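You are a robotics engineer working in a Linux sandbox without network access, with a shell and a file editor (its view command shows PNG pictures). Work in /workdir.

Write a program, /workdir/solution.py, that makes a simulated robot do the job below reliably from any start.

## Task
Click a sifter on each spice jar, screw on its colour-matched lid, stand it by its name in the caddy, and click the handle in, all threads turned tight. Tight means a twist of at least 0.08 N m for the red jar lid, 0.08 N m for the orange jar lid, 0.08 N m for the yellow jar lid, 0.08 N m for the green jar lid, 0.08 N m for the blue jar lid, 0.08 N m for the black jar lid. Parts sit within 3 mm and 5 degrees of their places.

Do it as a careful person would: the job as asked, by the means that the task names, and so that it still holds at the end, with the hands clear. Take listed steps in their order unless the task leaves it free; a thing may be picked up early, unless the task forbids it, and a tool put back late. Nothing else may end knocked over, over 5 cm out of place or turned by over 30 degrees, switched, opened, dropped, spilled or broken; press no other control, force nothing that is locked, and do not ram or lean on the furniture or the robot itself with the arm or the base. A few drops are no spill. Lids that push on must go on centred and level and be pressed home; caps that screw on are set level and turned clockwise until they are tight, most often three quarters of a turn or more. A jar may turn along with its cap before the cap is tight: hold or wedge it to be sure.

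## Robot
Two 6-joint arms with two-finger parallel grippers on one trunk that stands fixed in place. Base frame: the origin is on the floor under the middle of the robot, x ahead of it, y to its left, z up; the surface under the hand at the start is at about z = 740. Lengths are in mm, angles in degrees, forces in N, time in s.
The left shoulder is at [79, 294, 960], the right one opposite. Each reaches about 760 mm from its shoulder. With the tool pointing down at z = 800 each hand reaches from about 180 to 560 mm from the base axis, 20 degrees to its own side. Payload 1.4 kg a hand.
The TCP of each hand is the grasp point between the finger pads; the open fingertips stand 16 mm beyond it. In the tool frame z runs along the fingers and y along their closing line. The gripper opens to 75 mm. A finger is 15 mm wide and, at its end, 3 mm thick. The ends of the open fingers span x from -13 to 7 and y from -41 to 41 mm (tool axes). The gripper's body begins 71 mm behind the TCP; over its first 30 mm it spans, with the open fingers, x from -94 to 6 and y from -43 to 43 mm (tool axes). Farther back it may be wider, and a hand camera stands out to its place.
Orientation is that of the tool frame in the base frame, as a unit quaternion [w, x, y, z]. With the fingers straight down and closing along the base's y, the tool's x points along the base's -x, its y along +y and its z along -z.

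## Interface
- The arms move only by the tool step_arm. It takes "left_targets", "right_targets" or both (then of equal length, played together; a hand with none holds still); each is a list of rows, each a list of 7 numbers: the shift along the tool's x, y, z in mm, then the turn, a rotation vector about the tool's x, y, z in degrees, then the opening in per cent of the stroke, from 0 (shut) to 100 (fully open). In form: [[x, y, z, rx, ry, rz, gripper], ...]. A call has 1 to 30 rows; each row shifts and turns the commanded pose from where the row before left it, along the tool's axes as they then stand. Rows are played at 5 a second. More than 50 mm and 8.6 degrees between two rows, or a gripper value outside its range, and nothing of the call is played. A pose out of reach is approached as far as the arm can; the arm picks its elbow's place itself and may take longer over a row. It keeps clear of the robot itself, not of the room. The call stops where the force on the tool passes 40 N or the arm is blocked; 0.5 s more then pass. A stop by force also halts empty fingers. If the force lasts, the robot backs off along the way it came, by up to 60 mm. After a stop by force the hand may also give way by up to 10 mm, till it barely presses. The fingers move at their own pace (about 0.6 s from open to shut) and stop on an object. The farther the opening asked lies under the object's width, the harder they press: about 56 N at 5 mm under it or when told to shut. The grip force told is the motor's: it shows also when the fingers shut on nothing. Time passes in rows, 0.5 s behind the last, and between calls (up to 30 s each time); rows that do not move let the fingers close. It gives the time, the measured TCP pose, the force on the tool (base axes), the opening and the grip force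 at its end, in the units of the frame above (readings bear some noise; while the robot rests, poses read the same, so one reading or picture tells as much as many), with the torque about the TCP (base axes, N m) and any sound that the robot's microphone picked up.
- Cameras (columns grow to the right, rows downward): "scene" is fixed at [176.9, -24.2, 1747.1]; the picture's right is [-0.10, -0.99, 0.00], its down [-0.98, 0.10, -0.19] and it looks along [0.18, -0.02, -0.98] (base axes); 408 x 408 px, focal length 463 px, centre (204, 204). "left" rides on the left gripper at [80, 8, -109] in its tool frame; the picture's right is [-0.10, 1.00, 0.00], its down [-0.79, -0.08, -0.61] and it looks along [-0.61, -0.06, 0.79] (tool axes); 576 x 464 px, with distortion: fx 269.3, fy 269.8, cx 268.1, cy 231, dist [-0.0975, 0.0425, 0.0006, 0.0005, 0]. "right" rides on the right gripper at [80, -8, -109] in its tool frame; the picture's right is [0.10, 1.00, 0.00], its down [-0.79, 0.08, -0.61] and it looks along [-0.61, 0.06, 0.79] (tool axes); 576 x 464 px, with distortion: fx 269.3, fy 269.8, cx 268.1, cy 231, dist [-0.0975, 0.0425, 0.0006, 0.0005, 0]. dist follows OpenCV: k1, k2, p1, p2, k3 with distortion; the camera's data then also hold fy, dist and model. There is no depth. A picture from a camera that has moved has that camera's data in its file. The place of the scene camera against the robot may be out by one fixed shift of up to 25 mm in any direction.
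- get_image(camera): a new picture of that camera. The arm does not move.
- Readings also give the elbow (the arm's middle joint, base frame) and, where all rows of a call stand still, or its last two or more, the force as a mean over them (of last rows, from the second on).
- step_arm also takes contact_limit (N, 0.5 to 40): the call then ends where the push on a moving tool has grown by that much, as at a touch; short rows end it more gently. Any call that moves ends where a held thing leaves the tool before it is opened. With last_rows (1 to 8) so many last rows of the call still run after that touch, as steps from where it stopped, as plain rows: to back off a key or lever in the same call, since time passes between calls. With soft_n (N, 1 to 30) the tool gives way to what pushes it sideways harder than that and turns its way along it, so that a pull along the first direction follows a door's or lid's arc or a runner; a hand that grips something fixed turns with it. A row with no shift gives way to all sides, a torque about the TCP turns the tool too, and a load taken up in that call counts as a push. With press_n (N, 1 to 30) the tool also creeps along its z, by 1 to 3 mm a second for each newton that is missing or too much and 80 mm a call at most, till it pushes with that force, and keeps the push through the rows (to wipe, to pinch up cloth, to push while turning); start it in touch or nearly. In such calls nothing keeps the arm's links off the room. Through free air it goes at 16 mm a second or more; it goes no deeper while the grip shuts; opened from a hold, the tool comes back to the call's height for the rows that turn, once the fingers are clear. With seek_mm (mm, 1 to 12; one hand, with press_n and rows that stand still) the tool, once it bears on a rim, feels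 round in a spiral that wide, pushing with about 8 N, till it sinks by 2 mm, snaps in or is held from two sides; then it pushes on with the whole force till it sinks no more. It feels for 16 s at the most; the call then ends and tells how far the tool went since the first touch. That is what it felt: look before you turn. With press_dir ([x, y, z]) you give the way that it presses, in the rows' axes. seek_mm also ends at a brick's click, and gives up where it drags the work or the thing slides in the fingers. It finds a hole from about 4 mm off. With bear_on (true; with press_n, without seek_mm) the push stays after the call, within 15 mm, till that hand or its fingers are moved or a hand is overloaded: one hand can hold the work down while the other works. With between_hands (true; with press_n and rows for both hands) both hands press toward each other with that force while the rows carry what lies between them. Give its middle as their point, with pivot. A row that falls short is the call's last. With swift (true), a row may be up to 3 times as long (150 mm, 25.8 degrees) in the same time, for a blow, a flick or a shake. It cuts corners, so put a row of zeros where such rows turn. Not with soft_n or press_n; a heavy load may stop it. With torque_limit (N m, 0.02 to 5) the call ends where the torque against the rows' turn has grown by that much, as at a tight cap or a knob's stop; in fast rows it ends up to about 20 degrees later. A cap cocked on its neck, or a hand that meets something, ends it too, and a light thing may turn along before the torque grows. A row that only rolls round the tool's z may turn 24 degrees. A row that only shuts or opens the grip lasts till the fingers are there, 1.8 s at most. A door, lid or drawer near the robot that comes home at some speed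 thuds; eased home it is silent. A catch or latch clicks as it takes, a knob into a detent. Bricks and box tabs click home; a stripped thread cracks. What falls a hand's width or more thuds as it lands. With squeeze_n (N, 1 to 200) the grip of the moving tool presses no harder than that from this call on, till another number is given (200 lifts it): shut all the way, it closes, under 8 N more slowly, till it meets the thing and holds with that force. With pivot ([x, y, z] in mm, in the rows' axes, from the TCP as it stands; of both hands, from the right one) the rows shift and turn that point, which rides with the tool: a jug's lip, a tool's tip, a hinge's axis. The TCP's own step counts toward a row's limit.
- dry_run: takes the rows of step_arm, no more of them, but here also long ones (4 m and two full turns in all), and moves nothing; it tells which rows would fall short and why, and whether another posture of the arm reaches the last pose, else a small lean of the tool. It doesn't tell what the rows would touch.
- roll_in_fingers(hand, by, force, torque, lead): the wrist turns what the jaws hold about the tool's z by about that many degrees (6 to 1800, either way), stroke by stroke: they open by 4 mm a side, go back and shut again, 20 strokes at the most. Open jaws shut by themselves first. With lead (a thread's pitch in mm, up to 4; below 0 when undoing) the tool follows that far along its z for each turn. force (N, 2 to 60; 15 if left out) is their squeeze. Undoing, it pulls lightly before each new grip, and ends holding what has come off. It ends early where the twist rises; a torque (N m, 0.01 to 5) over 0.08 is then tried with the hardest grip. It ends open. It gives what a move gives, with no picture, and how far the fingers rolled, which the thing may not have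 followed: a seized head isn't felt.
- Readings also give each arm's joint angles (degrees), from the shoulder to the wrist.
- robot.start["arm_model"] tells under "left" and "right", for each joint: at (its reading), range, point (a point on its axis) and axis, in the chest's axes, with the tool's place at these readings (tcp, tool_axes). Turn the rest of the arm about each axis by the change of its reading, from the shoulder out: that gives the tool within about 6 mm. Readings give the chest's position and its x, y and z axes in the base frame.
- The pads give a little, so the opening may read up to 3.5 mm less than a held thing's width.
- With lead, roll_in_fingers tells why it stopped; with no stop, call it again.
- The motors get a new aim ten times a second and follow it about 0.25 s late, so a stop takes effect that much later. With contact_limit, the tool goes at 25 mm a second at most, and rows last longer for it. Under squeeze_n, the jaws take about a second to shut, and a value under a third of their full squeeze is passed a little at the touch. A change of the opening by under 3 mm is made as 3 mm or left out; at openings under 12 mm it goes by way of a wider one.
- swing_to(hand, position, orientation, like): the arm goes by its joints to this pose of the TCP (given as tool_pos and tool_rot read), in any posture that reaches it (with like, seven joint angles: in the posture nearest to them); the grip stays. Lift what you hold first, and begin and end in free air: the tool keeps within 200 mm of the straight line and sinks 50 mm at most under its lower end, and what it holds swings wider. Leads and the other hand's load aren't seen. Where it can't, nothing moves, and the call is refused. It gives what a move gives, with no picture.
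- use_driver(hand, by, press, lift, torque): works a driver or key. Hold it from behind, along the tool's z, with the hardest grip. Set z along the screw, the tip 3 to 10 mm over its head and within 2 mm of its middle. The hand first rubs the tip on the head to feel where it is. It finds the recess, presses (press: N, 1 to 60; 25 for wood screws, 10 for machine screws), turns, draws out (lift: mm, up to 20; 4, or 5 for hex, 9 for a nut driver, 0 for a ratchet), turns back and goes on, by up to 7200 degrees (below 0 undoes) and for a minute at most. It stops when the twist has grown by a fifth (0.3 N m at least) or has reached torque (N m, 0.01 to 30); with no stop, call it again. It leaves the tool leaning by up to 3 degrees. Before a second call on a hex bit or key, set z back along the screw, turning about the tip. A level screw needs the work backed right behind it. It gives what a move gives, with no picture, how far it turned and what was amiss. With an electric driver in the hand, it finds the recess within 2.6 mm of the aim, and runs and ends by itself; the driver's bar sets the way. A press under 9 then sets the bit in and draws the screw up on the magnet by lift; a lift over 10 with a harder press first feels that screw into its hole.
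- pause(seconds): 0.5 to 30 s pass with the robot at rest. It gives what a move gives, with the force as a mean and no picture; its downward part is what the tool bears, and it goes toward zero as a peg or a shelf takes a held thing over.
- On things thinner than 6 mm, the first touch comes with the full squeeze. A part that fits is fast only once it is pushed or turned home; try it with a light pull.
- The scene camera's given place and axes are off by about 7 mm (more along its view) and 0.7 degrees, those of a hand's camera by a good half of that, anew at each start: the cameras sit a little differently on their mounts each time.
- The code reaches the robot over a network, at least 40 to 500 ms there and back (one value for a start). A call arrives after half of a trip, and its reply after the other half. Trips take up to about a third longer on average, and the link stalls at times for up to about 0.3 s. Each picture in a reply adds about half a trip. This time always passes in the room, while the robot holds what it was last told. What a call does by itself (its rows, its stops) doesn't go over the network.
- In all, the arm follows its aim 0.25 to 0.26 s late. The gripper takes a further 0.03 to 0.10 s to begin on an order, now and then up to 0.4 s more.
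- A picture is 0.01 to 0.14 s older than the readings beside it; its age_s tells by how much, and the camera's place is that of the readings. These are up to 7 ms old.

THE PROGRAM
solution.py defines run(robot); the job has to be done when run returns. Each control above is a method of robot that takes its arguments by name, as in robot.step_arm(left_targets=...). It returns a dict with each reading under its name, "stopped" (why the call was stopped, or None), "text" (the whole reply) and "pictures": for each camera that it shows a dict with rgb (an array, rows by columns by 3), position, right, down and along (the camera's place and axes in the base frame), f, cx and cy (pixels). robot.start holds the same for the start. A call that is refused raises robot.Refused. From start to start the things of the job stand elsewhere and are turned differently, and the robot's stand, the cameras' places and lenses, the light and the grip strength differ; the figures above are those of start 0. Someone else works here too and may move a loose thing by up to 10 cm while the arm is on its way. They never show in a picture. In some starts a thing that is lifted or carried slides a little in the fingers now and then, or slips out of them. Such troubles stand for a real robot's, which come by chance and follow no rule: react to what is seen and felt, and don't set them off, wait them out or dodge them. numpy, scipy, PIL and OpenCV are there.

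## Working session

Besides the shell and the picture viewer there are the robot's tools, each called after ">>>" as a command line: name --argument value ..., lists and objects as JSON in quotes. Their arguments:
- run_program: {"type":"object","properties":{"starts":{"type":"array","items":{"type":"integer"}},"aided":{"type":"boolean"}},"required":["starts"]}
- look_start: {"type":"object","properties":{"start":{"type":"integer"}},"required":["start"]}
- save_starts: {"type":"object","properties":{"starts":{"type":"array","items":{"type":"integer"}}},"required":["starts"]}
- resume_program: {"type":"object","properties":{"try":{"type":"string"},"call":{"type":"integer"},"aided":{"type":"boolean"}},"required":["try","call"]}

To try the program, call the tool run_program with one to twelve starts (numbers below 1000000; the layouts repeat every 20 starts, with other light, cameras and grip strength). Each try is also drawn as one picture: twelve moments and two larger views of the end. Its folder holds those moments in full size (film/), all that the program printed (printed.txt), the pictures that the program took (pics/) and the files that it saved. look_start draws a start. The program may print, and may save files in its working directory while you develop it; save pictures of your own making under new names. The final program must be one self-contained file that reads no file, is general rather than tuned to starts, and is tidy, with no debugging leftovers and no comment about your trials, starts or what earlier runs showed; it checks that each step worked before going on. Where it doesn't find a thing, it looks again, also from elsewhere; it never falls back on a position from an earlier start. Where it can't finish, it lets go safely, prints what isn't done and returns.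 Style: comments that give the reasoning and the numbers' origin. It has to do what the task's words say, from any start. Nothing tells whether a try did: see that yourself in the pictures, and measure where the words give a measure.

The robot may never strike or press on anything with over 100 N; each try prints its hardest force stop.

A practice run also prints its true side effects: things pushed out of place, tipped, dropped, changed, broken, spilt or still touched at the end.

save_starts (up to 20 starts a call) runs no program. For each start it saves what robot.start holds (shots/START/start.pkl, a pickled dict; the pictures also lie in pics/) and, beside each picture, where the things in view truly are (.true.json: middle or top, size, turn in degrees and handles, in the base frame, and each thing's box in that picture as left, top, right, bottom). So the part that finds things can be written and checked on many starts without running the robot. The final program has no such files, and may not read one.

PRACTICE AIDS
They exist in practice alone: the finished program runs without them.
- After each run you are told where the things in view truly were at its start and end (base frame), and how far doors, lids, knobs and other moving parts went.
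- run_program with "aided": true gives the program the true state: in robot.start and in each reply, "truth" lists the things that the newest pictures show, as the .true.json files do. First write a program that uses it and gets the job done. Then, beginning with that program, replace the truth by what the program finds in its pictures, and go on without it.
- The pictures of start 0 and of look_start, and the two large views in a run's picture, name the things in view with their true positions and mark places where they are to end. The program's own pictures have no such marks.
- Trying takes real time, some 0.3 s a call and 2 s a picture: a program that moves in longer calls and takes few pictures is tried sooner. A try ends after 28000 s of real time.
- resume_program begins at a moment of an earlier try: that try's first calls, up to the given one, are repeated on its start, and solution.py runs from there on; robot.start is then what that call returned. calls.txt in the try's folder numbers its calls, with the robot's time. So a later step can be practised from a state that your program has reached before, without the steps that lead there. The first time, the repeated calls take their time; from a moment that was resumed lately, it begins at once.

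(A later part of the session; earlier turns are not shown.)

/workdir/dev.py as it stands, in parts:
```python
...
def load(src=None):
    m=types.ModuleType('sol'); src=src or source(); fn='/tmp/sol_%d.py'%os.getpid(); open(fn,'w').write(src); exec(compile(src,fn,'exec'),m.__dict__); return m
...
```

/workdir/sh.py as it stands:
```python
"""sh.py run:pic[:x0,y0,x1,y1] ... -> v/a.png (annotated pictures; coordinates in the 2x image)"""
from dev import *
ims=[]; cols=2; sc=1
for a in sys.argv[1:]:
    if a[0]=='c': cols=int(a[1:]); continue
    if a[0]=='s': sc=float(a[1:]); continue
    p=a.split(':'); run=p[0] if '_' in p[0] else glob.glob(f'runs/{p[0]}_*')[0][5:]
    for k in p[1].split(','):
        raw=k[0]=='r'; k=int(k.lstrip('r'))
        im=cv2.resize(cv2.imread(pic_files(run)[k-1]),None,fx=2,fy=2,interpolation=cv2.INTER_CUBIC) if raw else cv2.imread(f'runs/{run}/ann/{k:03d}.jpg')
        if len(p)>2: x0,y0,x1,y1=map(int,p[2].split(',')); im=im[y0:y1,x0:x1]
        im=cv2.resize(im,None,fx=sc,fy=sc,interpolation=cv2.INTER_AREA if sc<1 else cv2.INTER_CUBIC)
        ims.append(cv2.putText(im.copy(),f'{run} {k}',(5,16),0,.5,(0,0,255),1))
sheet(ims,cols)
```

```bash
cd /workdir && cat ed.py rv.py x2.py trial.py t42.py; sed -n 1,30p runs/032_start200/log.txt | cut -c1-420
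```

```text
def sub(f,a,b,n=1):
    f='/workdir/src/'+[x for x in __import__('os').listdir('/workdir/src') if x.startswith(f)][0]
    s=open(f).read(); assert a in s,(f,a); assert n!=1 or s.count(a)==1,(f,a,'not unique'); open(f,'w').write(s.replace(a,b))
def between(f,a,b,new):
    """replace from the start of a up to (not including) b; b=None: to the end"""
    f='/workdir/src/'+[x for x in __import__('os').listdir('/workdir/src') if x.startswith(f)][0]
    s=open(f).read(); assert s.count(a)==1,(f,a); i=s.index(a); j=len(s) if b is None else s.index(b,i+1); open(f,'w').write(s[:i]+new+s[j:])
"""replay a run with its own source; returns the job and all surveys"""
from dev import *
import trial, copy
def replay(run,mode=None,src=None,stop=10**9,log=os.devnull,on=None):
    S=trial.build(src or open(f'/workdir/runs/{run}/src.py').read()); R=Replay(run,stop); out=[]
    trial.instrument(S,R,open(log,'w'),pics=False,snap=False)
    st=S.Room.study
    def study(s,sv):
        r=st(s,sv); out.append((sv,{t:t.pose() for t in s.known}))
        if on: on(S,s,sv,R)
        return r
    S.Room.study=study; j=S.Job(R)
    try: (mode or (lambda j:j.work()))(j)
    except End: pass
    return S,j,out
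def handle_mode(j):
    S=sys.modules['sol']; j.get_bearings(); t=j.caddy.pose()@S.frame(S.UP*S.HANDLE_FLOOR)
    o=[(mm,a,g,tt) for a in j.arms for mm,g,tt in j.handle_grasps(a,t)]
    try: j.fit_handle(*max(o,key=lambda o:o[0])[1:])
    except Exception: pass
def state_at(run,n,mode=None):
    S,j,out=replay(run,mode,stop=n+1)
    for o in [j,*j.arms]: o.robot=None
    os.makedirs(f'/workdir/runs/{run}/state',exist_ok=True); pickle.dump(j,open(f'/workdir/runs/{run}/state/{n}.pkl','wb'))
"""practice: recovery of fallen jars"""
import numpy as np, trial
def resumed(S,R,start):
    R.start=dict(R.start,pictures={c:R.get_image(camera=c)['pictures'][c] for c in ('left','right','scene')})
    j=S.Job(R)
    for a in j.arms: a.aim_is_sure=False
    def stop(j):
        j.overview(); raise trial.Stop
        yield
    S.Job.sifter_steps=stop; j.work()
def drops(S,R,start):
    """the wrapper opens the fingers in mid-lift now and then"""
    rng=np.random.default_rng(start); armed={}; count={True:0,False:0}
    pick,follow=S.Job.pick,S.Arm.follow
    def picked(j,arm,thing,pitch,heading):
        was=thing.fallen; pick(j,arm,thing,pitch,heading)
        if thing.kind=='jar' and not was and count[thing.fast]<4 and rng.random()<.35+abs(pitch)/90:
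            count[thing.fast]+=1; armed[arm]=int(rng.integers(3,11))
    def followed(arm,path,rest=0):
        if arm in armed and len(path)>10:
            k=armed.pop(arm); S.log('PRACTICE drop',arm.held,'row',k)
            n=[0]; call=arm.robot
            class Opening:
                Refused=call.Refused
                def swing_to(s,**kw): return call.swing_to(**kw)
                def step_arm(s,**kw):
                    for i,row in enumerate(kw[arm.hand+'_targets']):
                        if i>=k: row[6]=100*(arm.held_width+6)/75
                    return call.step_arm(**kw)
            arm.robot=Opening()
            try: follow(arm,path[:k+4])
            finally: arm.robot=call
            arm.send([],rest=5)
            raise S.Setback('practice drop')
        return follow(arm,path,rest)
    S.Job.pick=picked; S.Arm.follow=followed
    fm=S.Job.find_missed
    def found(j):
        m=list(j.missed); fm(j)
        for t in m:
            name=next(k for k,v in trial.COL.items() if v==t.colour)+' jar' if t.kind=='jar' else ''
            tr=[x for x in (R.truth['things'] if isinstance(R.truth,dict) else R.truth or []) if x.get('name')==name]
            S.log('LANDED',t,'lost' if t.rough is None else ('fallen' if t.fallen else 'upright',np.round(t.at),round(S.lean_of(t.pose()))),'truth',tr and (tr[0].get('centre'),tr[0].get('tilt')))
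    S.Job.find_missed=found
    S.run(R)
"""dev wrapper: logs, annotated pictures, state snapshots"""
import sys; sys.path.insert(0,'/workdir')
import dev, os, pickle, time, traceback, numpy as np, cv2
COL={'paprika':'red','cayenne':'orange','curry':'yellow','thyme':'green','garlic':'blue','pepper':'black'}
def build(src=None):
    S=dev.load(src); sys.modules['sol']=S; return S
class Stop(BaseException): pass
def instrument(S,R,out,pics=True,snap=True):
    def log(*a): print('[%d|%.0f]'%(R.n,R.clock),*a,file=out,flush=True)
    said=set()
    def pr(*a):
        log('PRINT',*a)
        if a not in said and (len(said)<8 or 'Setback' not in a[0]): print(*a); said.add(a)
    S.print=pr
    S.log=log; depth=[0]
    def fmt(x):
        if isinstance(x,S.Arm): return x.hand[0].upper()
        if isinstance(x,(float,np.floating)): return '%.1f'%x
        if isinstance(x,np.ndarray): return str(np.round(x[:3,3] if x.ndim==2 else x,1))
        if isinstance(x,(tuple,list)): return '('+','.join(map(fmt,x))+')'
        return '' if callable(x) or isinstance(x,dict) else str(x)
    def wrap(cls,name,after=None,before=True):
        if not hasattr(cls,name): return
        f=getattr(cls,name)
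        def g(s,*a,**k):
            if before: log(name,*map(fmt,a))
            r=f(s,*a,**k)
            if after: after(s,r,*a)
            return r
        setattr(cls,name,g)
    for n in 'pick set_down shift insert press_home click_sifter put_lid_on turn_lid tighten stand_in_well fit_handle put_back unload comb_table overview lay_anew lay_down lay_aside'.split(): wrap(S.Job,n)
    wrap(S.Job,'clasp',lambda s,r,a,t,*_:log('  clasped w=%.1f'%a.width,'local',fmt(t.local())),False)
    def settled(a,r,goal,point,*_): log('  settled',fmt(a.miss(goal,point)),'rot',fmt(S.twist(goal,a.pose())[3:]))
    wrap(S.Arm,'settle',settled,False)
    def bore(a,r,poses,forces,point,*_): log('  bear F=%.0f'%forces[-1],'miss',fmt(a.miss(poses[-1],point)),'z=%.1f'%(S.carry(a.pose(),point)[2]-740),'hd=%.0f'%S.attitude(a.pose())[0],'ft',fmt(a.force),'tq=%.3f'%a.twist,'w=%.1f'%a.width,a.reply.get('heard') or '')
    wrap(S.Arm,'bear',bore,False)
    study=S.Room.study
    def st(s,survey):
        before={t:t.at.copy() for t in s.known}; held={a:(a.held,a.held.local()) for a in s.arms if a.held}; ap={a:a.pose() for a in s.arms}
        t0=time.process_time(); r=study(s,survey); R.k=R.pics
        if R.pre: before,held,ap=R.pre; R.pre=None
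        a=next((a for a in s.arms if a.mount[0] in survey.camera_index),None)
        sup=[v for t,v in survey.support.items() if survey.visible[t]>.5]
        msg='  pic %d %s n=%d sup=%.2f'%(R.k,a.hand if a else 'scene',len(sup),np.median(sup) if sup else 0)
        if a: msg+=' dhand '+fmt(S.twist(ap[a],a.pose())[:3])
        for a,(h,l) in held.items(): msg+=' held %.2f d%s'%(survey.support.get(h,0),fmt(S.twist(l,h.local())))
        mv=['%s%s'%(t,fmt(t.at-before[t])) for t in s.known if t in before and t.holder is None and np.linalg.norm(t.at-before[t])>4]
        if mv and R.k>4: msg+=' MOVED '+';'.join(mv)
        new=[str(t) for t in s.known if t not in before]
        if new: msg+=' new %d'%len(new)
        fl=['%s %.2f@%.0f'%(t,survey.support.get(t,-1),S.bearing(t.pose()[:3,0])) for t in s.known if t.fallen]
        if fl: msg+=' FALLEN '+','.join(fl)
        if s.missed: msg+=' MISSED '+','.join(map(str,s.missed))
        log(msg,'cpu %.1f'%(time.process_time()-t0))
        if pics: os.makedirs('ann',exist_ok=True); cv2.imwrite('ann/%03d.jpg'%R.k,dev.draw(S,survey),[cv2.IMWRITE_JPEG_QUALITY,85])
        return r
    S.Room.study=st; R.pre=None
    def pre(s): R.pre={t:t.at.copy() for t in s.known},{a:(a.held,a.held.local()) for a in s.arms if a.held},{a:a.pose() for a in s.arms}
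    vo,lfa=S.Room.view_of,S.Room.look_from_above
    def view_of(s,a):
        if R.pre: log('  RETAKE')
        v=vo(s,a); pre(s); return v
    def above(s): pre(s); return lfa(s)
    S.Room.view_of=view_of; S.Room.look_from_above=above
    steer=S.Arm.steer
    def steered(a,goal,point,mm=2.0,rest=0):
        steer(a,goal,point,mm,rest)
        if mm==1.5: log('  sank',fmt(a.miss(goal,point)),'z=%.1f'%(S.carry(a.pose(),point)[2]-740))
    S.Arm.steer=steered
    sc=S.Room.sort_colours
    def sort(s):
        b=[t.colour for t in s.jars+s.all_lids]; sc(s)
        if b!=[t.colour for t in s.jars+s.all_lids]: log('RECOLOURED',[(c,str(t),dict(t.votes)) for c,t in zip(b,s.jars+s.all_lids) if c!=t.colour])
    S.Room.sort_colours=sort
    ns=S.Job.next_step
    def nx(s):
        if snap:
            os.makedirs('state',exist_ok=True); rs=[(o,o.robot) for o in [s,*s.arms]]
            for o,_ in rs: o.robot=None
            pickle.dump(s,open('state/%d.pkl'%R.n,'wb'))
            for o,r in rs: o.robot=r
        t0=time.process_time(); r=ns(s); log('--- next (plan %.1fs)'%(time.process_time()-t0)); return r
    S.Job.next_step=nx
    return log
def run(robot,mode=None):
    open('src.py','w').write(dev.source())
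    S=build(); R=dev.Recorder(robot); log=instrument(S,R,open('log.txt','w'))
    try:
        if mode: mode(S,R,int(os.getcwd().split('start')[-1].split('_')[0]))
        else: S.run(R)
    except Stop: log('STOP')
    except Exception: log(traceback.format_exc()); print(traceback.format_exc()[-400:])
    log('END')
def restore(S,R,run,n):
    j=pickle.load(open(f'/workdir/runs/{run}/state/{n}.pkl','rb'))
    for o in [j,*j.arms]: o.robot=R
    return j
from dev import *
import trial, itertools
S=trial.build(); run,n=sys.argv[1:3]
j=pickle.load(open(f'runs/{run}/state/{n}.pkl','rb'))
for jar in j.jars:
    if jar.fallen:
        print(jar,jar.at,S.bearing(jar.pose()[:3,0]),S.lean_of(jar.pose()))
        here=j.holds(jar,jar.at); print({(a.hand,p):np.round(v,1) for (a,p),v in here.items()})
        hull=S.hand_points(61); ob=j.obstacles(jar)
        for a in j.arms:
            for p in S.RIGHTING+S.LAYING+(120,140,150,-120,-140):
                print(a.hand,p,'%.0f'%S.apart(jar.at,a.chain.foot),[ (round(min(a.slack_at(g),a.slack_at(S.raised(g,35)))),round(ob.clearance(g,hull))) for h in S.headings_from_above(p) for g in [S.grasp(jar,jar.at,h,p)]])
[0|0] --- next (plan 0.0s)
[0|0] overview
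[3|9]   pic 1 scene n=0 sup=0.00 cpu 1.1
[5|15]   pic 2 left n=11 sup=0.68 dhand [0. 0. 0.] new 13 cpu 4.1
[7|22]   pic 3 left n=5 sup=0.86 dhand [-7.5  1.9 -7.1] new 1 MISSED stand cpu 1.6
[9|26]   pic 4 left n=6 sup=0.98 dhand [-1.8  0.4 -0.7] MISSED stand cpu 0.5
[11|31]   pic 5 left n=10 sup=1.00 dhand [ 1.5 -0.8 -2.1] MOVED yellow jar[ 0.8 -6.2  0. ] new 3 MISSED stand cpu 1.2
[13|38]   pic 6 left n=9 sup=0.96 dhand [-0.2 -0.1  0.1] MOVED stand[ 88.1 105.2  -0. ] cpu 0.6
[16|48]   pic 7 right n=15 sup=1.00 dhand [-8.3 -2.3  6. ] MOVED caddy[ 5.5  0.4 -0. ];stand[6.9 2.1 0. ];black jar[ 6.3 -0.1 -0. ];yellow jar[ 6.  -0.1 -0. ];green lid[ 5.   0.1 -0. ];blue lid[ 5.1  0.4 -0. ];black lid[ 4.4 -0.3 -0. ];red lid[ 4.7  0.1 -0. ];orange lid[4.8 0.5 0. ];yellow lid[ 5.2 -0.1 -0. ];sifter[ 5.4 -0.   0. ];sifter[ 5.9 -0.3 -0. ];sifter[ 5.8 -0.1  0. ];sifter[ 5.6 -0.   0. ];sifter[6.1 0.4 0.
[18|52]   pic 8 right n=8 sup=0.93 dhand [-0.1  0.4 -0.9] new 2 cpu 0.5
[20|55]   pic 9 right n=6 sup=0.87 dhand [-1.4  0.7 -0.5] cpu 0.1
[22|60]   pic 10 right n=9 sup=1.00 dhand [-0.  -0.4 -0.4] cpu 0.1
[24|66]   pic 11 right n=11 sup=1.00 dhand [ 0.1  0.5 -0.2] MOVED black jar[-1.8  3.7 -0. ] MISSED stand cpu 0.4
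[24|66] overview
[26|72]   pic 12 scene n=19 sup=0.12 MISSED green lid,sifter,sifter,stand,black lid,red lid,black jar,yellow jar,blue lid,yellow lid,orange jar,sifter,sifter,caddy cpu 2.5
[28|80]   pic 13 right n=7 sup=0.98 dhand [-0.2  0.1 -0.8] MISSED sifter,black lid,stand,black jar,yellow jar,orange jar,sifter,sifter cpu 3.9
[31|93] Traceback (most recent call last):
  File "/workdir/trial.py", line 89, in run
    if mode: mode(S,R,int(os.getcwd().split('start')[-1].split('_')[0]))
             ~~~~^^^^^^^^^^^^^^^^^^^^^^^^^^^^^^^^^^^^^^^^^^^^^^^^^^^^^^^
  File "/workdir/x2.py", line 45, in drops
    S.run(R)
    ~~~~~^^^
  File "/tmp/sol_11620.py", line 2460, in run
    Job(robot).work()
    ~~~~~~~~~~~~~~~^^
  File "/tmp/sol_11620.py", line 2427, in work
    self.find_missed()
    ~~~~~~~~~~~~~~~~^^
  File "/workdir/x2.py", line 39, in found
```

```bash
cd /workdir && cat src/e_find.py src/b_belief.py
```

```text
# --------------------------------------------------------------------------
# Finding: colour patterns, looked for all over the table
# --------------------------------------------------------------------------

CELL = 3.0
GRID = np.stack(np.meshgrid(np.arange(120, 900, CELL), np.arange(-660, 540, CELL), indexing="ij"), -1)

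# A tint is log red/green, log blue/green and log brightness, each less that of the table,
# which takes out the light's and the camera's cast.
TINTS = {
    "table": (0, 0, 0), "white": (-0.14, 0.18, 0.6), "glass": (-0.15, 0.17, 0.2),
    "wood": (0.17, -0.13, -0.36), "well": (0.12, -0.04, -0.75),
    "red lid": (0.93, 0.14, -0.4), "orange lid": (0.51, -0.72, -0.18), "yellow lid": (0.04, -0.85, 0.06),
    "green lid": (-0.75, -0.36, -0.37), "blue lid": (-0.65, 0.79, -0.3), "black lid": (-0.17, 0.23, -0.72),
    "red spice": (0.5, 0.09, -0.58), "orange spice": (0.45, -0.02, -0.38), "yellow spice": (0.11, -0.44, -0.26),
    "green spice": (-0.17, -0.1, -0.47), "blue spice": (-0.08, 0.04, 0.16), "black spice": (-0.08, 0.14, -0.56),
    "red label": (0.35, 0.08, -0.1), "orange label": (0.24, -0.1, 0.1), "yellow label": (0.04, -0.5, 0.07),
    "green label": (-0.22, -0.05, 0.0), "blue label": (-0.14, 0.43, 0.0), "black label": (-0.06, 0.12, -0.2)}

# The first two values of the tint of a jar's label or a lid's side, which don't catch the glare.
HUES = {"red": (0.76, 0.03), "orange": (0.49, -0.58), "yellow": (0.1, -0.9),
        "green": (-0.53, -0.33), "blue": (-0.34, 0.6), "black": (-0.06, 0.1)}


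def ring(radius, count, centre=(0, 0)):
    return arc(radius, 0, count, centre=centre)[0][:, :2]


def patch(xs, ys):
    return np.array(list(itertools.product(xs, ys)), float)


def pattern(thing, fallen, filled):
    """What a thing looks like from above: tint, height, points and weight. A weight below zero
    marks where that tint must end. A perfect match scores 1. filled: the caddy's wells with jars."""
    def disc(tint, z, radius):
        return [(tint, z, np.vstack([ring(radius - 4, 12), ring(radius / 4, 4)]), 1),
                (tint, z, ring(radius + 5, 16), -1)]

    if fallen:
        paint, z, across = thing.colour + " lid", FALLEN_SIZE[2] - 4, (-13, -4, 4, 13)
        return [(paint, z, patch((-8, 9), across), 0.4), (paint, z, patch((-8, 0, 9), (-29, 29)), -0.4),
                (thing.colour + " spice", z, patch((-29, -19), across), 0.3),
                (paint if thing.top == "lid" else "glass", z, patch((27, 35), (-9, 0, 9)), 0.3)]
    if thing.kind == "sifter" or thing.top == "sifter":
        return disc("white", height_of(thing), SIFTER_R)
    if thing.kind == "lid" or thing.top == "lid":
        return disc(thing.colour + " lid", height_of(thing), LID_R)
    if thing.kind == "jar":
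        return [("glass", JAR_H, ring(16, 16), 0.5), ("glass", JAR_H, ring(7, 8), -0.2),
                (thing.colour + " spice", JAR_H, ring(7, 8), 0.5),
                (thing.colour + " spice", JAR_H, ring(16, 16), -0.2), ("table", JAR_H, ring(16, 16), -0.5)]
    if thing.kind == "caddy":
        z = CADDY_SIZE[2]
        between = np.vstack([patch((-96, -33, 33, 96), (-56, -16, 16, 56)), patch((-66, 0, 66), [0])])
        parts = [("wood", z, between, 0.3)]
        for colour, (x, y) in WELLS.items():
            label = patch((x - 18, x, x + 18), [np.sign(y) * LABEL_Y])
            if colour in filled:
                parts += [(colour + " lid", WELL_FLOOR + CAPPED_H, ring(17, 6, (x, y)), 0.7 / 6)]
            else:
                parts += [("well", z, ring(13, 3, (x, y)), 0.3 / 6), (colour + " label", z, label, 0.4 / 6)]
        return parts
    z = STAND_SIZE[2]
    return [("wood", z, patch((-42, -20, 0, 20, 42), (-19, 19)), 0.7),
            ("wood", z, rectangle(STAND_SIZE + 16, z, count=4)[0][:, :2], -0.7),
            ("wood", STAND_FLOOR + GRIP_Z, patch((-14, 0, 14), [0]), 0.3)]


class Chart:
    """A view laid out on level planes over the table."""

    def __init__(self, view):
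        self.view, self.planes, self.likenesses = view, {}, {}
        colours, shown = self.plane(0.0)
        middle = shown & (np.abs(GRID - [450, -80]) < [220, 320]).all(-1)
        self.table = np.median(colours[middle], 0) if middle.sum() > 500 else None

    def plane(self, z):
        if z not in self.planes:
            points = np.dstack([GRID, np.full(GRID.shape[:2], TABLE + z)])
            pixels = self.view.project(points)
            image = cv2.GaussianBlur(self.view.smooth, (0, 0), 0.01 + 1.2 * self.view.dist.any())
            self.planes[z] = self.view.sample(pixels, image), self.view.shows(pixels) & self.view.faces(points)
        return self.planes[z]

    def tints(self, colours):
        logs = np.log((colours + 12) / (self.table + 12))      # 12 grey levels calm the dark's grain
        return np.stack([logs[..., 0] - logs[..., 1], logs[..., 2] - logs[..., 1], logs.mean(-1)], -1)

    def colour(self, tint):
        red, blue, bright = TINTS[tint]
        return (self.table + 12) * np.exp(np.array([red, 0, blue]) + bright - (red + blue) / 3) - 12

    def likeness(self, tint, z, sheen=0.0):
        """0 to 1 for each cell. Hues hold to 0.06; strong colours also vary in strength."""
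        if (tint, z, sheen) not in self.likenesses:
            colours, shown = self.plane(z)
            # Light adds up before the picture's gamma of about 2.
            expected = np.sqrt(self.colour(tint) ** 2 + sheen * self.colour("white") ** 2)
            distances = []
            for wanted in self.tints(np.array([expected, np.minimum(expected, 252)])):      # it may burn out
                off, strength = self.tints(colours) - wanted, np.hypot(*wanted[:2])
                along = off[..., :2] @ wanted[:2] / (strength + 1e-9)
                across = (off[..., :2] ** 2).sum(-1) - along ** 2
                distances.append(across / (0.06 + 0.1 * strength) ** 2 + (along / (0.05 + 0.3 * strength)) ** 2
                                 + (off[..., 2] / 0.35) ** 2)
            self.likenesses[tint, z, sheen] = (np.exp(-np.minimum(*distances) / 2) * shown).astype(np.float32)
        return self.likenesses[tint, z, sheen]

    def scores(self, thing, floor, fallen, filled):
        """For each cell, how well the thing would fit there, floor mm over the table, and at which turn."""
        best, turn = np.full(GRID.shape[:2], -1.0, np.float32), np.zeros(GRID.shape[:2])
        rim, (rows, columns) = 45, best.shape
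        # A lid's glossy top may mirror a lamp, which washes its colour out.
        sheens = (0.0, 0.06, 0.18, 0.4) if "lid" in (thing.kind, thing.top) else (0.0,)
        yaws = range(0, 360, 10) if fallen else range(0, {"caddy": 360, "stand": 180}.get(thing.kind, 1), 4)
        for sheen, yaw in itertools.product(sheens, yaws):
            score = np.full_like(best, -0.4 * sheen)
            for tint, z, points, weight in pattern(thing, fallen, filled):
                image = np.pad(self.likeness(tint, floor + z, sheen), rim)
                cells = np.rint(points @ rot([0, 0, yaw])[:2, :2].T / CELL).astype(int) + rim
                score += weight / len(cells) * sum(image[i:i + rows, j:j + columns] for i, j in cells)
            turn[score > best] = yaw
            best = np.maximum(best, score)
        # A picture of it on the instruction card has no table round it.
        around = ndimage.uniform_filter(self.likeness("table", 0.0), 101 if floor or thing.kind == "caddy" else 41)
        return best * np.clip(around / 0.15, 0, 1), turn

    def colour_of(self, thing, others):
        """The colour of a jar's label or a lid's side, or None if too little of it shows."""
        view, pose = self.view, thing.pose()
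        eye = carry(inverse(pose), view.eye)
        heights = np.linspace(32, 48, 5) if thing.kind == "jar" else np.linspace(4, 19, 5)
        points = carry(pose, np.vstack([arc(22.5, z, 9, np.arctan2(eye[1], eye[0]), 0.7)[0] for z in heights]))
        pixels = view.project(points)
        shown = view.shows(pixels) & view.faces(points)
        shown &= ~np.any([hides(other, view.eye, points) for other in others if other is not thing], 0)
        if shown.sum() < 25 or np.hypot(*eye[:2]) < 45:
            return None
        tints = self.tints(view.sample(pixels)[shown])
        hue = np.median(tints[tints[:, 2] <= np.median(tints[:, 2]), :2], 0)      # without the white lettering
        return min(HUES, key=lambda colour: np.linalg.norm(hue - HUES[colour]))


# --------------------------------------------------------------------------
# Belief: one Kalman filter over the arms' errors, the cameras' and all places
# --------------------------------------------------------------------------

class Belief:
    def __init__(self):
        self.mean = np.zeros(0)
        self.cov = np.zeros((0, 0))

    def add(self, spread, mean=0.0):
        spread = np.asarray(spread, float)
        index = np.arange(len(self.mean), len(self.mean) + len(spread))
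        self.mean = np.r_[self.mean, np.zeros(len(spread))]
        self.cov = np.pad(self.cov, (0, len(spread)))
        self.reset(index, spread, mean)
        return index

    def reset(self, index, spread, mean=0.0):
        self.mean[index] = mean
        self.cov[index] = 0
        self.cov[:, index] = 0
        self.cov[index, index] = np.square(spread)

    def tie(self, index, slopes):
        """Let freshly reset values also share the errors of those that they were derived from."""
        shared = slopes @ self.cov
        self.cov[index] += shared
        self.cov[:, index] += shared.T
        self.cov[np.ix_(index, index)] += shared @ slopes.T

    def loosen(self, index, spread):
        """spread: a deviation for each value, or rows of changes that they may make together."""
        ways = np.diag(spread) if np.ndim(spread) == 1 else spread
        self.cov[np.ix_(index, index)] += ways.T @ ways

    def fade(self, index, keep, spread):
        """Let values that wander about zero lose all but the share keep of what was known."""
        self.mean[index] *= keep
        self.cov[index] *= keep[:, None]
        self.cov[:, index] *= keep
        self.loosen(index, np.sqrt(1 - keep ** 2) * spread)

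    def slopes(self, pose_of, index):
        """How a pose (a function of the values) shifts and turns with each value."""
        pose, result = pose_of(self.mean), np.zeros((6, len(self.mean)))
        for i in index:
            values = self.mean.copy()
            values[i] += 1e-3
            result[:, i] = twist(pose, pose_of(values)) / 1e-3
        return result


class Thing:
    """A rigid thing: a rough pose, in the base frame or in its holder's, and a correction to it.
    Its origin is the middle of its underside."""

    ON_TABLE = np.array([1, 1, 0.01, 0.01, 0.01, 1])

    def __init__(self, belief, kind, colour=None):
        self.belief, self.kind, self.colour = belief, kind, colour
        self.index = belief.add(np.zeros(6))
        self.rough = None       # None while its place is unknown
        self.holder = None      # an arm, or the thing that it sits in
        self.fallen = False     # a jar that lies on its side
        self.top = None         # of a jar: None, "sifter" or "lid"
        self.turned = 0.0       # of a jar: how many degrees its lid has been turned
        self.fast = False       # a jar's lid is tight, the handle has clicked in
        self.votes = collections.Counter()      # the colours that close pictures have shown it to have

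    def __str__(self):
        return " ".join(filter(None, (self.colour, self.kind)))

    def stand(self, x, y, yaw=0.0, spread=2.0):
        self.put(frame([x, y, TABLE], [0, 0, yaw]), self.ON_TABLE * spread)

    def put(self, pose, spread, holder=None, fallen=False):
        self.rough, self.holder, self.fallen = pose, holder, fallen
        self.belief.reset(self.index, spread)

    def local(self, values=None):
        values = self.belief.mean if values is None else values
        return nudged(self.rough, values[self.index])

    def pose(self, values=None):
        local = self.local(values)
        return local if self.holder is None else self.holder.pose(values) @ local

    def may_turn(self, axis, pivot, degrees):
        """Allow for a turn about an axis through pivot, both in the holder's frame."""
        turn = degrees * np.asarray(axis)
        self.belief.loosen(self.index, np.r_[np.cross(np.radians(turn), self.local()[:3, 3] - pivot), turn][None])

    @property
    def at(self):
        return self.pose()[:3, 3]

    @property
    def depends_on(self):
        return self.index if self.holder is None else np.r_[self.index, self.holder.index]


# --------------------------------------------------------------------------
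# Cameras
# --------------------------------------------------------------------------

def given_pose(picture):
    u, _, v = np.linalg.svd(np.array([picture["right"], picture["down"], picture["along"]], float).T)
    return frame(picture["position"], u @ v)


def behind_plate(eye, points):
    """Which points the plate hides from a camera over it; the robot may stand 10 mm further out."""
    ahead = PLATE_EDGE + 10 - eye[0]
    share = ahead / np.maximum(points[..., 0] - eye[0], 1e-6)
    return (ahead > 0) & (eye[2] + share * (points[..., 2] - eye[2]) < PLATE_TOP)


class View:
    """A picture with its lens and the best known pose of its camera."""

    def __init__(self, picture, pose):
        self.rgb = np.ascontiguousarray(picture["rgb"])
        self.smooth = cv2.GaussianBlur(self.rgb.astype(np.float32), (0, 0), 0.6)
        self.focal = np.array([picture["f"], picture.get("fy", picture["f"])], float)
        self.centre = np.array([picture["cx"], picture["cy"]], float)
        self.dist = np.array(picture.get("dist", np.zeros(5)), float)
        self.pose = pose
        self.hidden = np.zeros(self.rgb.shape[:2], np.uint8)

    @property
    def eye(self):
        return self.pose[:3, 3]

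    def project(self, points):
        local = (np.asarray(points, float) - self.eye) @ self.pose[:3, :3]
        depth = np.maximum(local[..., 2], 1.0)
        x, y = np.clip(local[..., 0] / depth, -3, 3), np.clip(local[..., 1] / depth, -3, 3)
        k1, k2, p1, p2, k3 = self.dist
        r = x * x + y * y
        gain = 1 + r * (k1 + r * (k2 + r * k3))
        return np.stack([x * gain + 2 * p1 * x * y + p2 * (r + 2 * x * x),
                         y * gain + p1 * (r + 2 * y * y) + 2 * p2 * x * y], -1) * self.focal + self.centre

    def sample(self, pixels, image=None):
        image = self.smooth if image is None else image
        pixels = np.asarray(pixels, np.float32)
        grid = pixels.reshape(-1, pixels.shape[-2], 2)
        values = cv2.remap(image, grid[..., 0], grid[..., 1], cv2.INTER_LINEAR,
                           borderMode=cv2.BORDER_REPLICATE)
        return values.reshape(pixels.shape[:-1] + image.shape[2:])

    def shows(self, pixels, border=3):
        height, width = self.hidden.shape
        inside = ((pixels > border) & (pixels < [width - 1 - border, height - 1 - border])).all(-1)
        return inside & (self.sample(pixels, self.hidden) == 0)

    def faces(self, points):
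        return ((points - self.eye) @ self.pose[:3, 2] > 35) & ~behind_plate(self.eye, points)

    def hide(self, corners, grow):
        """Mask the convex body with these corners."""
        mix = np.linspace(0, 1, 5)[:, None, None, None]
        points = (mix * corners[:, None] + (1 - mix) * corners[None]).reshape(-1, 3)
        points = points[(points - self.eye) @ self.pose[:3, 2] > 10]
        if len(points):
            hull = cv2.convexHull(np.clip(self.project(points), -3000, 3000).astype(np.int32))
            cv2.fillConvexPoly(self.hidden, hull, 255)
            cv2.polylines(self.hidden, [hull], True, 255, 2 * grow + 1)
```

```bash
cd /workdir && python sh.py c2 s1.6 032_start200:1,12,3,11 && ls runs/032_start200 | head -20
```

```text
ann
calls.pkl
calls.txt
film
film.png
log.txt
pics
printed.txt
solution.py
src.py
state
```

View /workdir/v/a.png

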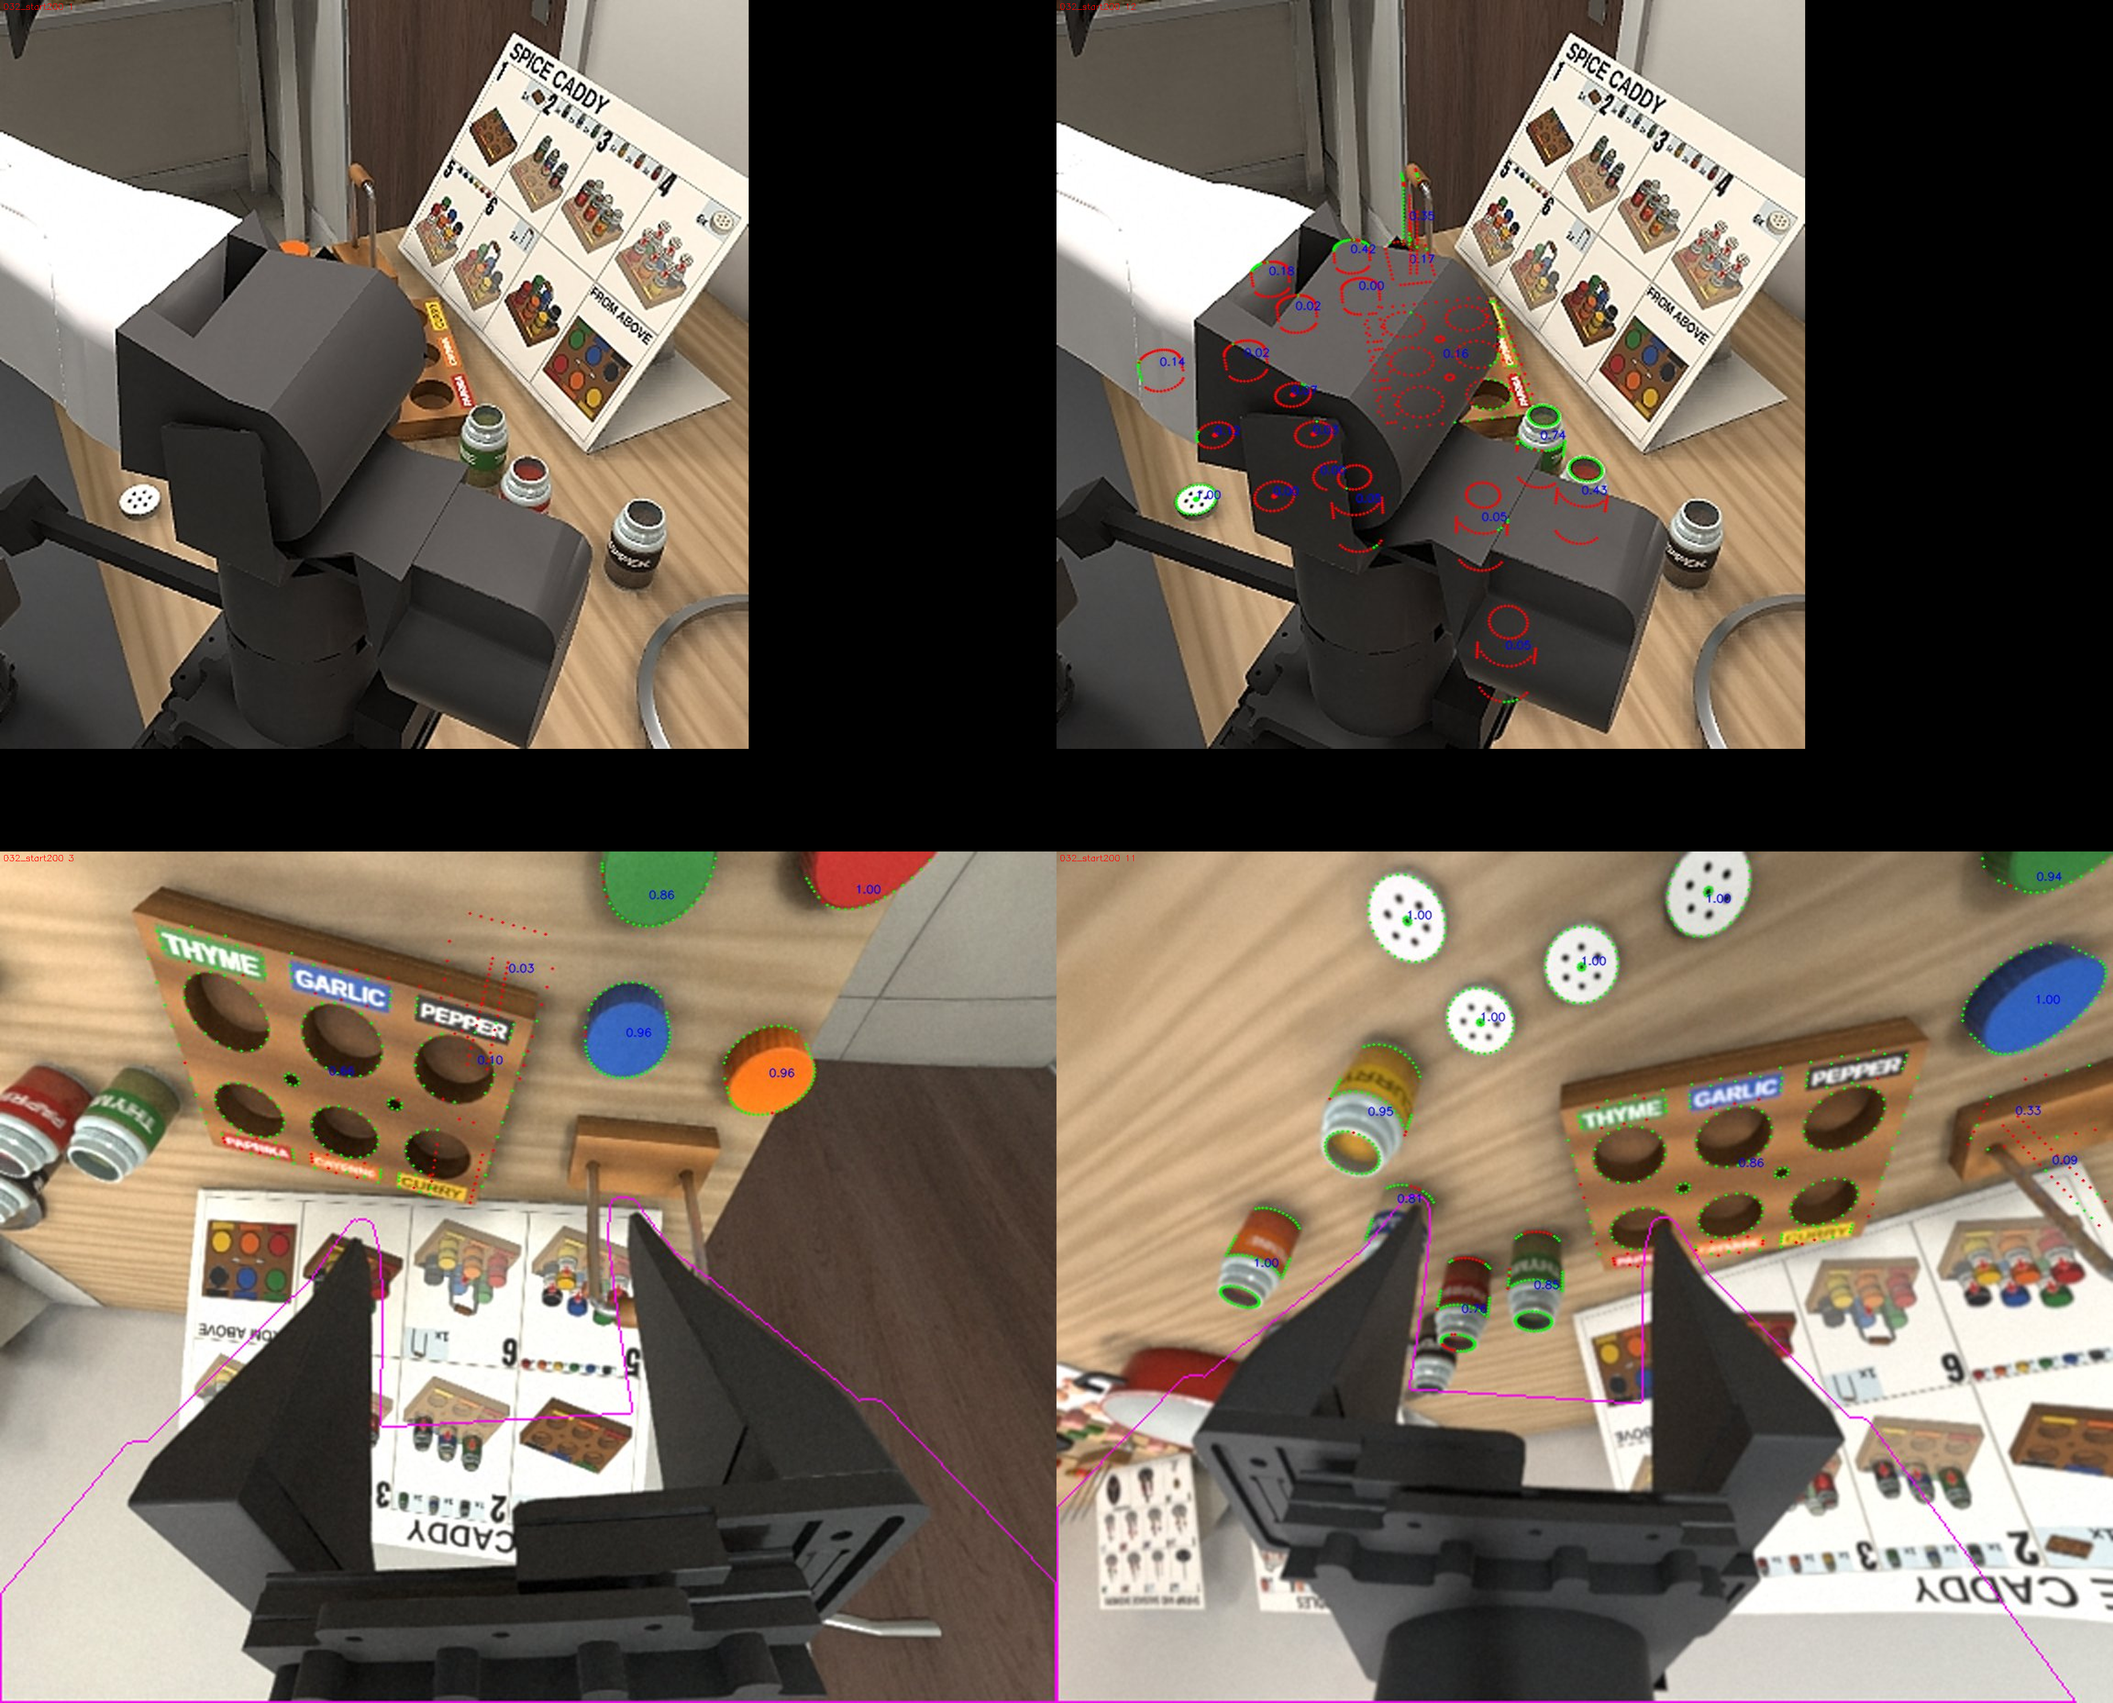

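```bash
cd /workdir && cat > t50.py <<'E'
import glob,json,os,re,numpy as np,pickle
seen={}
for d in sorted(glob.glob('shots/*')):
    s=int(d.split('/')[-1]); p=pickle.load(open(d+'/start.pkl','rb'))['pictures']['scene']
    seen[s]=(np.round(p['position']),np.round(p['along'],2),round(p['f']),p['rgb'].shape[:2])
for d in sorted(glob.glob('runs/*_start*')):
    s=int(re.findall(r'start(\d+)',d)[0])
    if s in seen: continue
    js=sorted(glob.glob(d+'/pics/*scene*.json'))
    if js:
        p=json.load(open(js[0])); 
        seen[s]=(np.round(p['position']),np.round(p['along'],2),round(p['f']),p.get('width'))
for s in sorted(seen): print(s,s%20,*seen[s])
E
python t50.py
```

```text
0 0 [ 177.  -24. 1747.] [ 0.18 -0.02 -0.98] 463 (408, 408)
1 1 [ 211. -323. 1704.] [ 0.18  0.37 -0.91] 360 (408, 408)
2 2 [ 285.  -77. 1739.] [ 0.12  0.16 -0.98] 347 (408, 408)
3 3 [ 174. -128. 1771.] [ 0.2   0.06 -0.98] 457 (408, 408)
4 4 [ 321. -147. 1794.] [ 0.17  0.09 -0.98] 403 (408, 408)
5 5 [ 131.  -59. 1711.] [ 0.39 -0.03 -0.92] 529 (408, 408)
6 6 [  97. -204. 1744.] [ 0.26  0.26 -0.93] 386 (408, 408)
7 7 [ 283. -249. 1764.] [ 0.05  0.16 -0.99] 337 (408, 408)
8 8 [  -7. -134. 2051.] [ 0.38 -0.   -0.92] 560 (408, 408)
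9 9 [ 256. -140. 1743.] [ 0.16  0.21 -0.97] 370 (408, 408)
10 10 [ 271. -224. 1765.] [ 0.11  0.14 -0.98] 338 (408, 408)
11 11 [ 238. -138. 1739.] [ 0.09  0.17 -0.98] 339 (408, 408)
12 12 [ 313.   -6. 1731.] [ 0.12 -0.01 -0.99] 347 (408, 408)
13 13 [ 337. -366. 1720.] [ 0.12  0.38 -0.92] 373 (408, 408)
14 14 [ 212. -179. 1704.] [ 0.24  0.25 -0.94] 398 (408, 408)
15 15 [ 249. -165. 1760.] [ 0.11  0.17 -0.98] 354 (408, 408)
16 16 [ 191. -179. 1728.] [ 0.11  0.21 -0.97] 382 (408, 408)
17 17 [ 218. -252. 1732.] [ 0.16  0.25 -0.96] 344 (408, 408)
18 18 [ 274.  -95. 1776.] [ 0.14  0.17 -0.98] 402 (408, 408)
19 19 [ 238. -380. 1746.] [ 0.18  0.31 -0.93] 354 (408, 408)
20 0 [  22. -124. 2068.] [ 0.31  0.09 -0.95] 560 (408, 408)
21 1 [  38. -187. 2059.] [ 0.33  0.19 -0.93] 560 (408, 408)
22 2 [ 142. -191. 2058.] [ 0.22  0.22 -0.95] 517 (408, 408)
23 3 [ 282. -199. 1780.] [ 0.13  0.17 -0.98] 350 (408, 408)
24 4 [ 205. -130. 1755.] [ 0.22 -0.02 -0.98] 395 (408, 408)
25 5 [ 528.  204. 1691.] [-0.07 -0.3  -0.95] 417 (408, 408)
26 6 [  83. -133. 1746.] [ 0.35  0.12 -0.93] 356 (408, 408)
27 7 [ 135. -299. 2094.] [ 0.2   0.2  -0.96] 490 (408, 408)
28 8 [ 151. -178. 1736.] [ 0.28  0.07 -0.96] 416 (408, 408)
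29 9 [ 230. -342. 1684.] [ 0.17  0.41 -0.9 ] 365 (408, 408)
30 10 [ 211.  -88. 1757.] [ 0.17 -0.03 -0.99] 352 (408, 408)
31 11 [ 199. -322. 1718.] [ 0.13  0.33 -0.94] 360 (408, 408)
32 12 [ 130. -181. 1688.] [ 0.35  0.21 -0.91] 374 (408, 408)
33 13 [ 217. -237. 1730.] [ 0.25  0.28 -0.93] 370 (408, 408)
34 14 [ 380. -266. 1714.] [ 0.05  0.28 -0.96] 380 (408, 408)
35 15 [ -25. -136. 2026.] [ 0.39  0.16 -0.91] 560 (408, 408)
36 16 [ 127.  -77. 1736.] [ 0.29  0.19 -0.94] 389 (408, 408)
37 17 [ 102.  -81. 2078.] [ 0.22  0.03 -0.98] 560 (408, 408)
38 18 [ 279. -236. 1755.] [ 0.11  0.27 -0.96] 398 (408, 408)
39 19 [ 112. -450. 2071.] [ 0.25  0.3  -0.92] 488 (408, 408)
40 0 [  57. -171. 2073.] [ 0.29  0.13 -0.95] 543 (408, 408)
41 1 [ 196. -194. 1734.] [ 0.22  0.27 -0.94] 366 (408, 408)
42 2 [ 199. -201. 1737.] [ 0.15  0.22 -0.97] 356 (408, 408)
43 3 [ 178. -135. 1771.] [ 0.2   0.07 -0.98] 452 (408, 408)
44 4 [ 220. -227. 1752.] [ 0.28  0.2  -0.94] 381 (408, 408)
45 5 [ 531.  226. 1682.] [-0.08 -0.32 -0.94] 417 (408, 408)
46 6 [  78.  135. 1707.] [ 0.27 -0.13 -0.95] 372 (408, 408)
47 7 [ 264. -345. 1743.] [ 0.07  0.24 -0.97] 340 (408, 408)
48 8 [ 260. -490. 1698.] [ 0.14  0.36 -0.92] 338 (408, 408)
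49 9 [ 197. -206. 1722.] [ 0.16  0.21 -0.96] 372 (408, 408)
50 10 [ 221.  -81. 1759.] [ 0.16 -0.03 -0.99] 349 (408, 408)
51 11 [ 172. -112. 1759.] [ 0.15  0.15 -0.98] 355 (408, 408)
52 12 [   4. -165. 2017.] [ 0.37  0.12 -0.92] 556 (408, 408)
53 13 [ 372.   49. 1733.] [ 0.11 -0.01 -0.99] 331 (408, 408)
54 14 [ 361. -328. 1694.] [ 0.07  0.35 -0.94] 382 (408, 408)
55 15 [ 185. -278. 1723.] [ 0.2   0.33 -0.92] 376 (408, 408)
56 16 [ 232.  -58. 1758.] [ 0.16  0.21 -0.96] 372 (408, 408)
57 17 [ 212. -247. 1732.] [ 0.17  0.25 -0.95] 345 (408, 408)
58 18 [ 271. -339. 1723.] [ 0.12  0.35 -0.93] 405 (408, 408)
59 19 [ 259. -233. 1795.] [ 0.19  0.18 -0.96] 363 (408, 408)
60 0 [  38. -185. 2067.] [ 0.3   0.15 -0.94] 541 None
61 1 [ 326. -182. 1756.] [ 0.06  0.22 -0.97] 358 None
62 2 [ -44. -151. 2038.] [ 0.38  0.17 -0.91] 560 None
63 3 [  39. -115. 1730.] [ 0.39  0.08 -0.92] 506 None
64 4 [ 254. -286. 1763.] [ 0.21  0.24 -0.95] 362 None
65 5 [ 345.  257. 1783.] [ 0.12 -0.28 -0.95] 412 None
66 6 [ 200.  -77. 1763.] [ 0.22  0.15 -0.96] 377 None
67 7 [ 237. -136. 1768.] [ 0.13  0.03 -0.99] 380 None
68 8 [ 187. -171. 1745.] [ 0.24  0.06 -0.97] 417 None
69 9 [ 196. -174. 1728.] [ 0.17  0.18 -0.97] 382 None
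70 10 [ 242. -198. 1763.] [ 0.16  0.14 -0.98] 355 None
71 11 [ 227. -130. 1739.] [ 0.11  0.17 -0.98] 338 None
72 12 [  51. -273. 2020.] [ 0.3   0.21 -0.93] 529 None
73 13 [ 284.  -45. 1723.] [ 0.22  0.11 -0.97] 386 None
74 14 [ 348.  -94. 1738.] [ 0.09  0.14 -0.99] 373 None
75 15 [ 299. -254. 1750.] [ 0.08  0.27 -0.96] 370 None
76 16 [  81.   69. 2095.] [ 0.2  -0.01 -0.98] 560 None
77 17 [ 159. -266. 1716.] [ 0.22  0.27 -0.94] 351 None
78 18 [ 196.  921. 1639.] [ 0.22 -0.72 -0.65] 560 None
79 19 [ 270. -167. 1788.] [ 0.18  0.08 -0.98] 400 None
80 0 [ 216. -116. 1753.] [ 0.23  0.15 -0.96] 379 None
81 1 [  34. -187. 2057.] [ 0.33  0.19 -0.92] 560 None
82 2 [ 281. -253. 1740.] [ 0.1   0.31 -0.94] 365 None
83 3 [   8. -127. 2090.] [ 0.32  0.06 -0.95] 560 None
84 4 [ 339. -391. 1736.] [ 0.09  0.33 -0.94] 374 None
85 5 [ 108.  186. 1762.] [ 0.3  -0.26 -0.92] 487 None
86 6 [ 226. -166. 1760.] [ 0.1   0.18 -0.98] 369 None
87 7 [ 112. -124. 1742.] [ 0.24  0.   -0.97] 380 None
88 8 [ 334. -224. 1767.] [ 0.08  0.12 -0.99] 330 None
89 9 [ 247. -116. 1743.] [ 0.11  0.11 -0.99] 386 None
90 10 [ 122.  -74. 2096.] [ 0.2  -0.04 -0.98] 506 None
91 11 [  74. -278. 2043.] [ 0.22  0.24 -0.95] 537 None
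92 12 [ -23. -137. 2009.] [ 0.39  0.1  -0.92] 560 None
93 13 [  32. -237. 1992.] [ 0.36  0.23 -0.9 ] 540 None
94 14 [ 133. -178. 1677.] [ 0.31  0.2  -0.93] 385 None
95 15 [ -36. -123. 2023.] [ 0.4   0.14 -0.91] 560 None
96 16 [ 125.  -47. 1740.] [ 0.29  0.15 -0.94] 402 None
97 17 [ 187.  -72. 1739.] [ 0.21  0.07 -0.98] 442 None
98 18 [ 187. -112. 1710.] [ 0.25  0.23 -0.94] 374 None
99 19 [ 172. -138. 1852.] [ 0.23  0.15 -0.96] 339 None
100 0 [ 239. -316. 1708.] [ 0.13  0.31 -0.94] 403 None
101 1 [ 283. -148. 1756.] [ 0.12  0.21 -0.97] 355 None
102 2 [ 305.  -37. 1743.] [ 0.12  0.14 -0.98] 351 None
103 3 [ 248.  -80. 1786.] [ 0.11  0.01 -0.99] 416 None
104 4 [ 234. -317. 1751.] [ 0.22  0.27 -0.94] 361 None
105 5 [ 419.   62. 1740.] [ 0.11 -0.11 -0.99] 313 None
106 6 [ 202. -174. 1755.] [ 0.13  0.2  -0.97] 369 None
107 7 [ 236. -276. 1755.] [ 0.1   0.21 -0.97] 342 None
200 0 [ 181. -708. 1425.] [ 0.31  0.69 -0.65] 504 None
201 1 [ 285. -191. 1751.] [ 0.11  0.24 -0.96] 356 None
202 2 [ 145. -283. 2040.] [ 0.19  0.27 -0.94] 500 None
204 4 [ 330. -273. 1778.] [ 0.1   0.21 -0.97] 366 None
205 5 [ 269. -117. 1742.] [ 0.24  0.03 -0.97] 506 None
207 7 [ 134. -385. 2078.] [ 0.17  0.25 -0.95] 484 None
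208 8 [ 153. -289. 1728.] [ 0.31  0.22 -0.92] 353 None
210 10 [ 324. -132. 1775.] [ 0.07  0.01 -1.  ] 381 None
213 13 [ 193.  -49. 1699.] [ 0.31  0.12 -0.94] 408 None
214 14 [ 241. -251. 2030.] [ 0.15  0.22 -0.96] 526 None
216 16 [ 180.  132. 1755.] [ 0.18  0.01 -0.98] 397 None
219 19 [ 108.  235. 1840.] [ 0.29 -0.25 -0.92] 494 None
```

```bash
cd /workdir
ls shots | wc -l; du -sh shots; df -h /workdir | tail -1
```

```text
60
183M	shots
/dev/vda        252G  8.6G   73G  11% /
```

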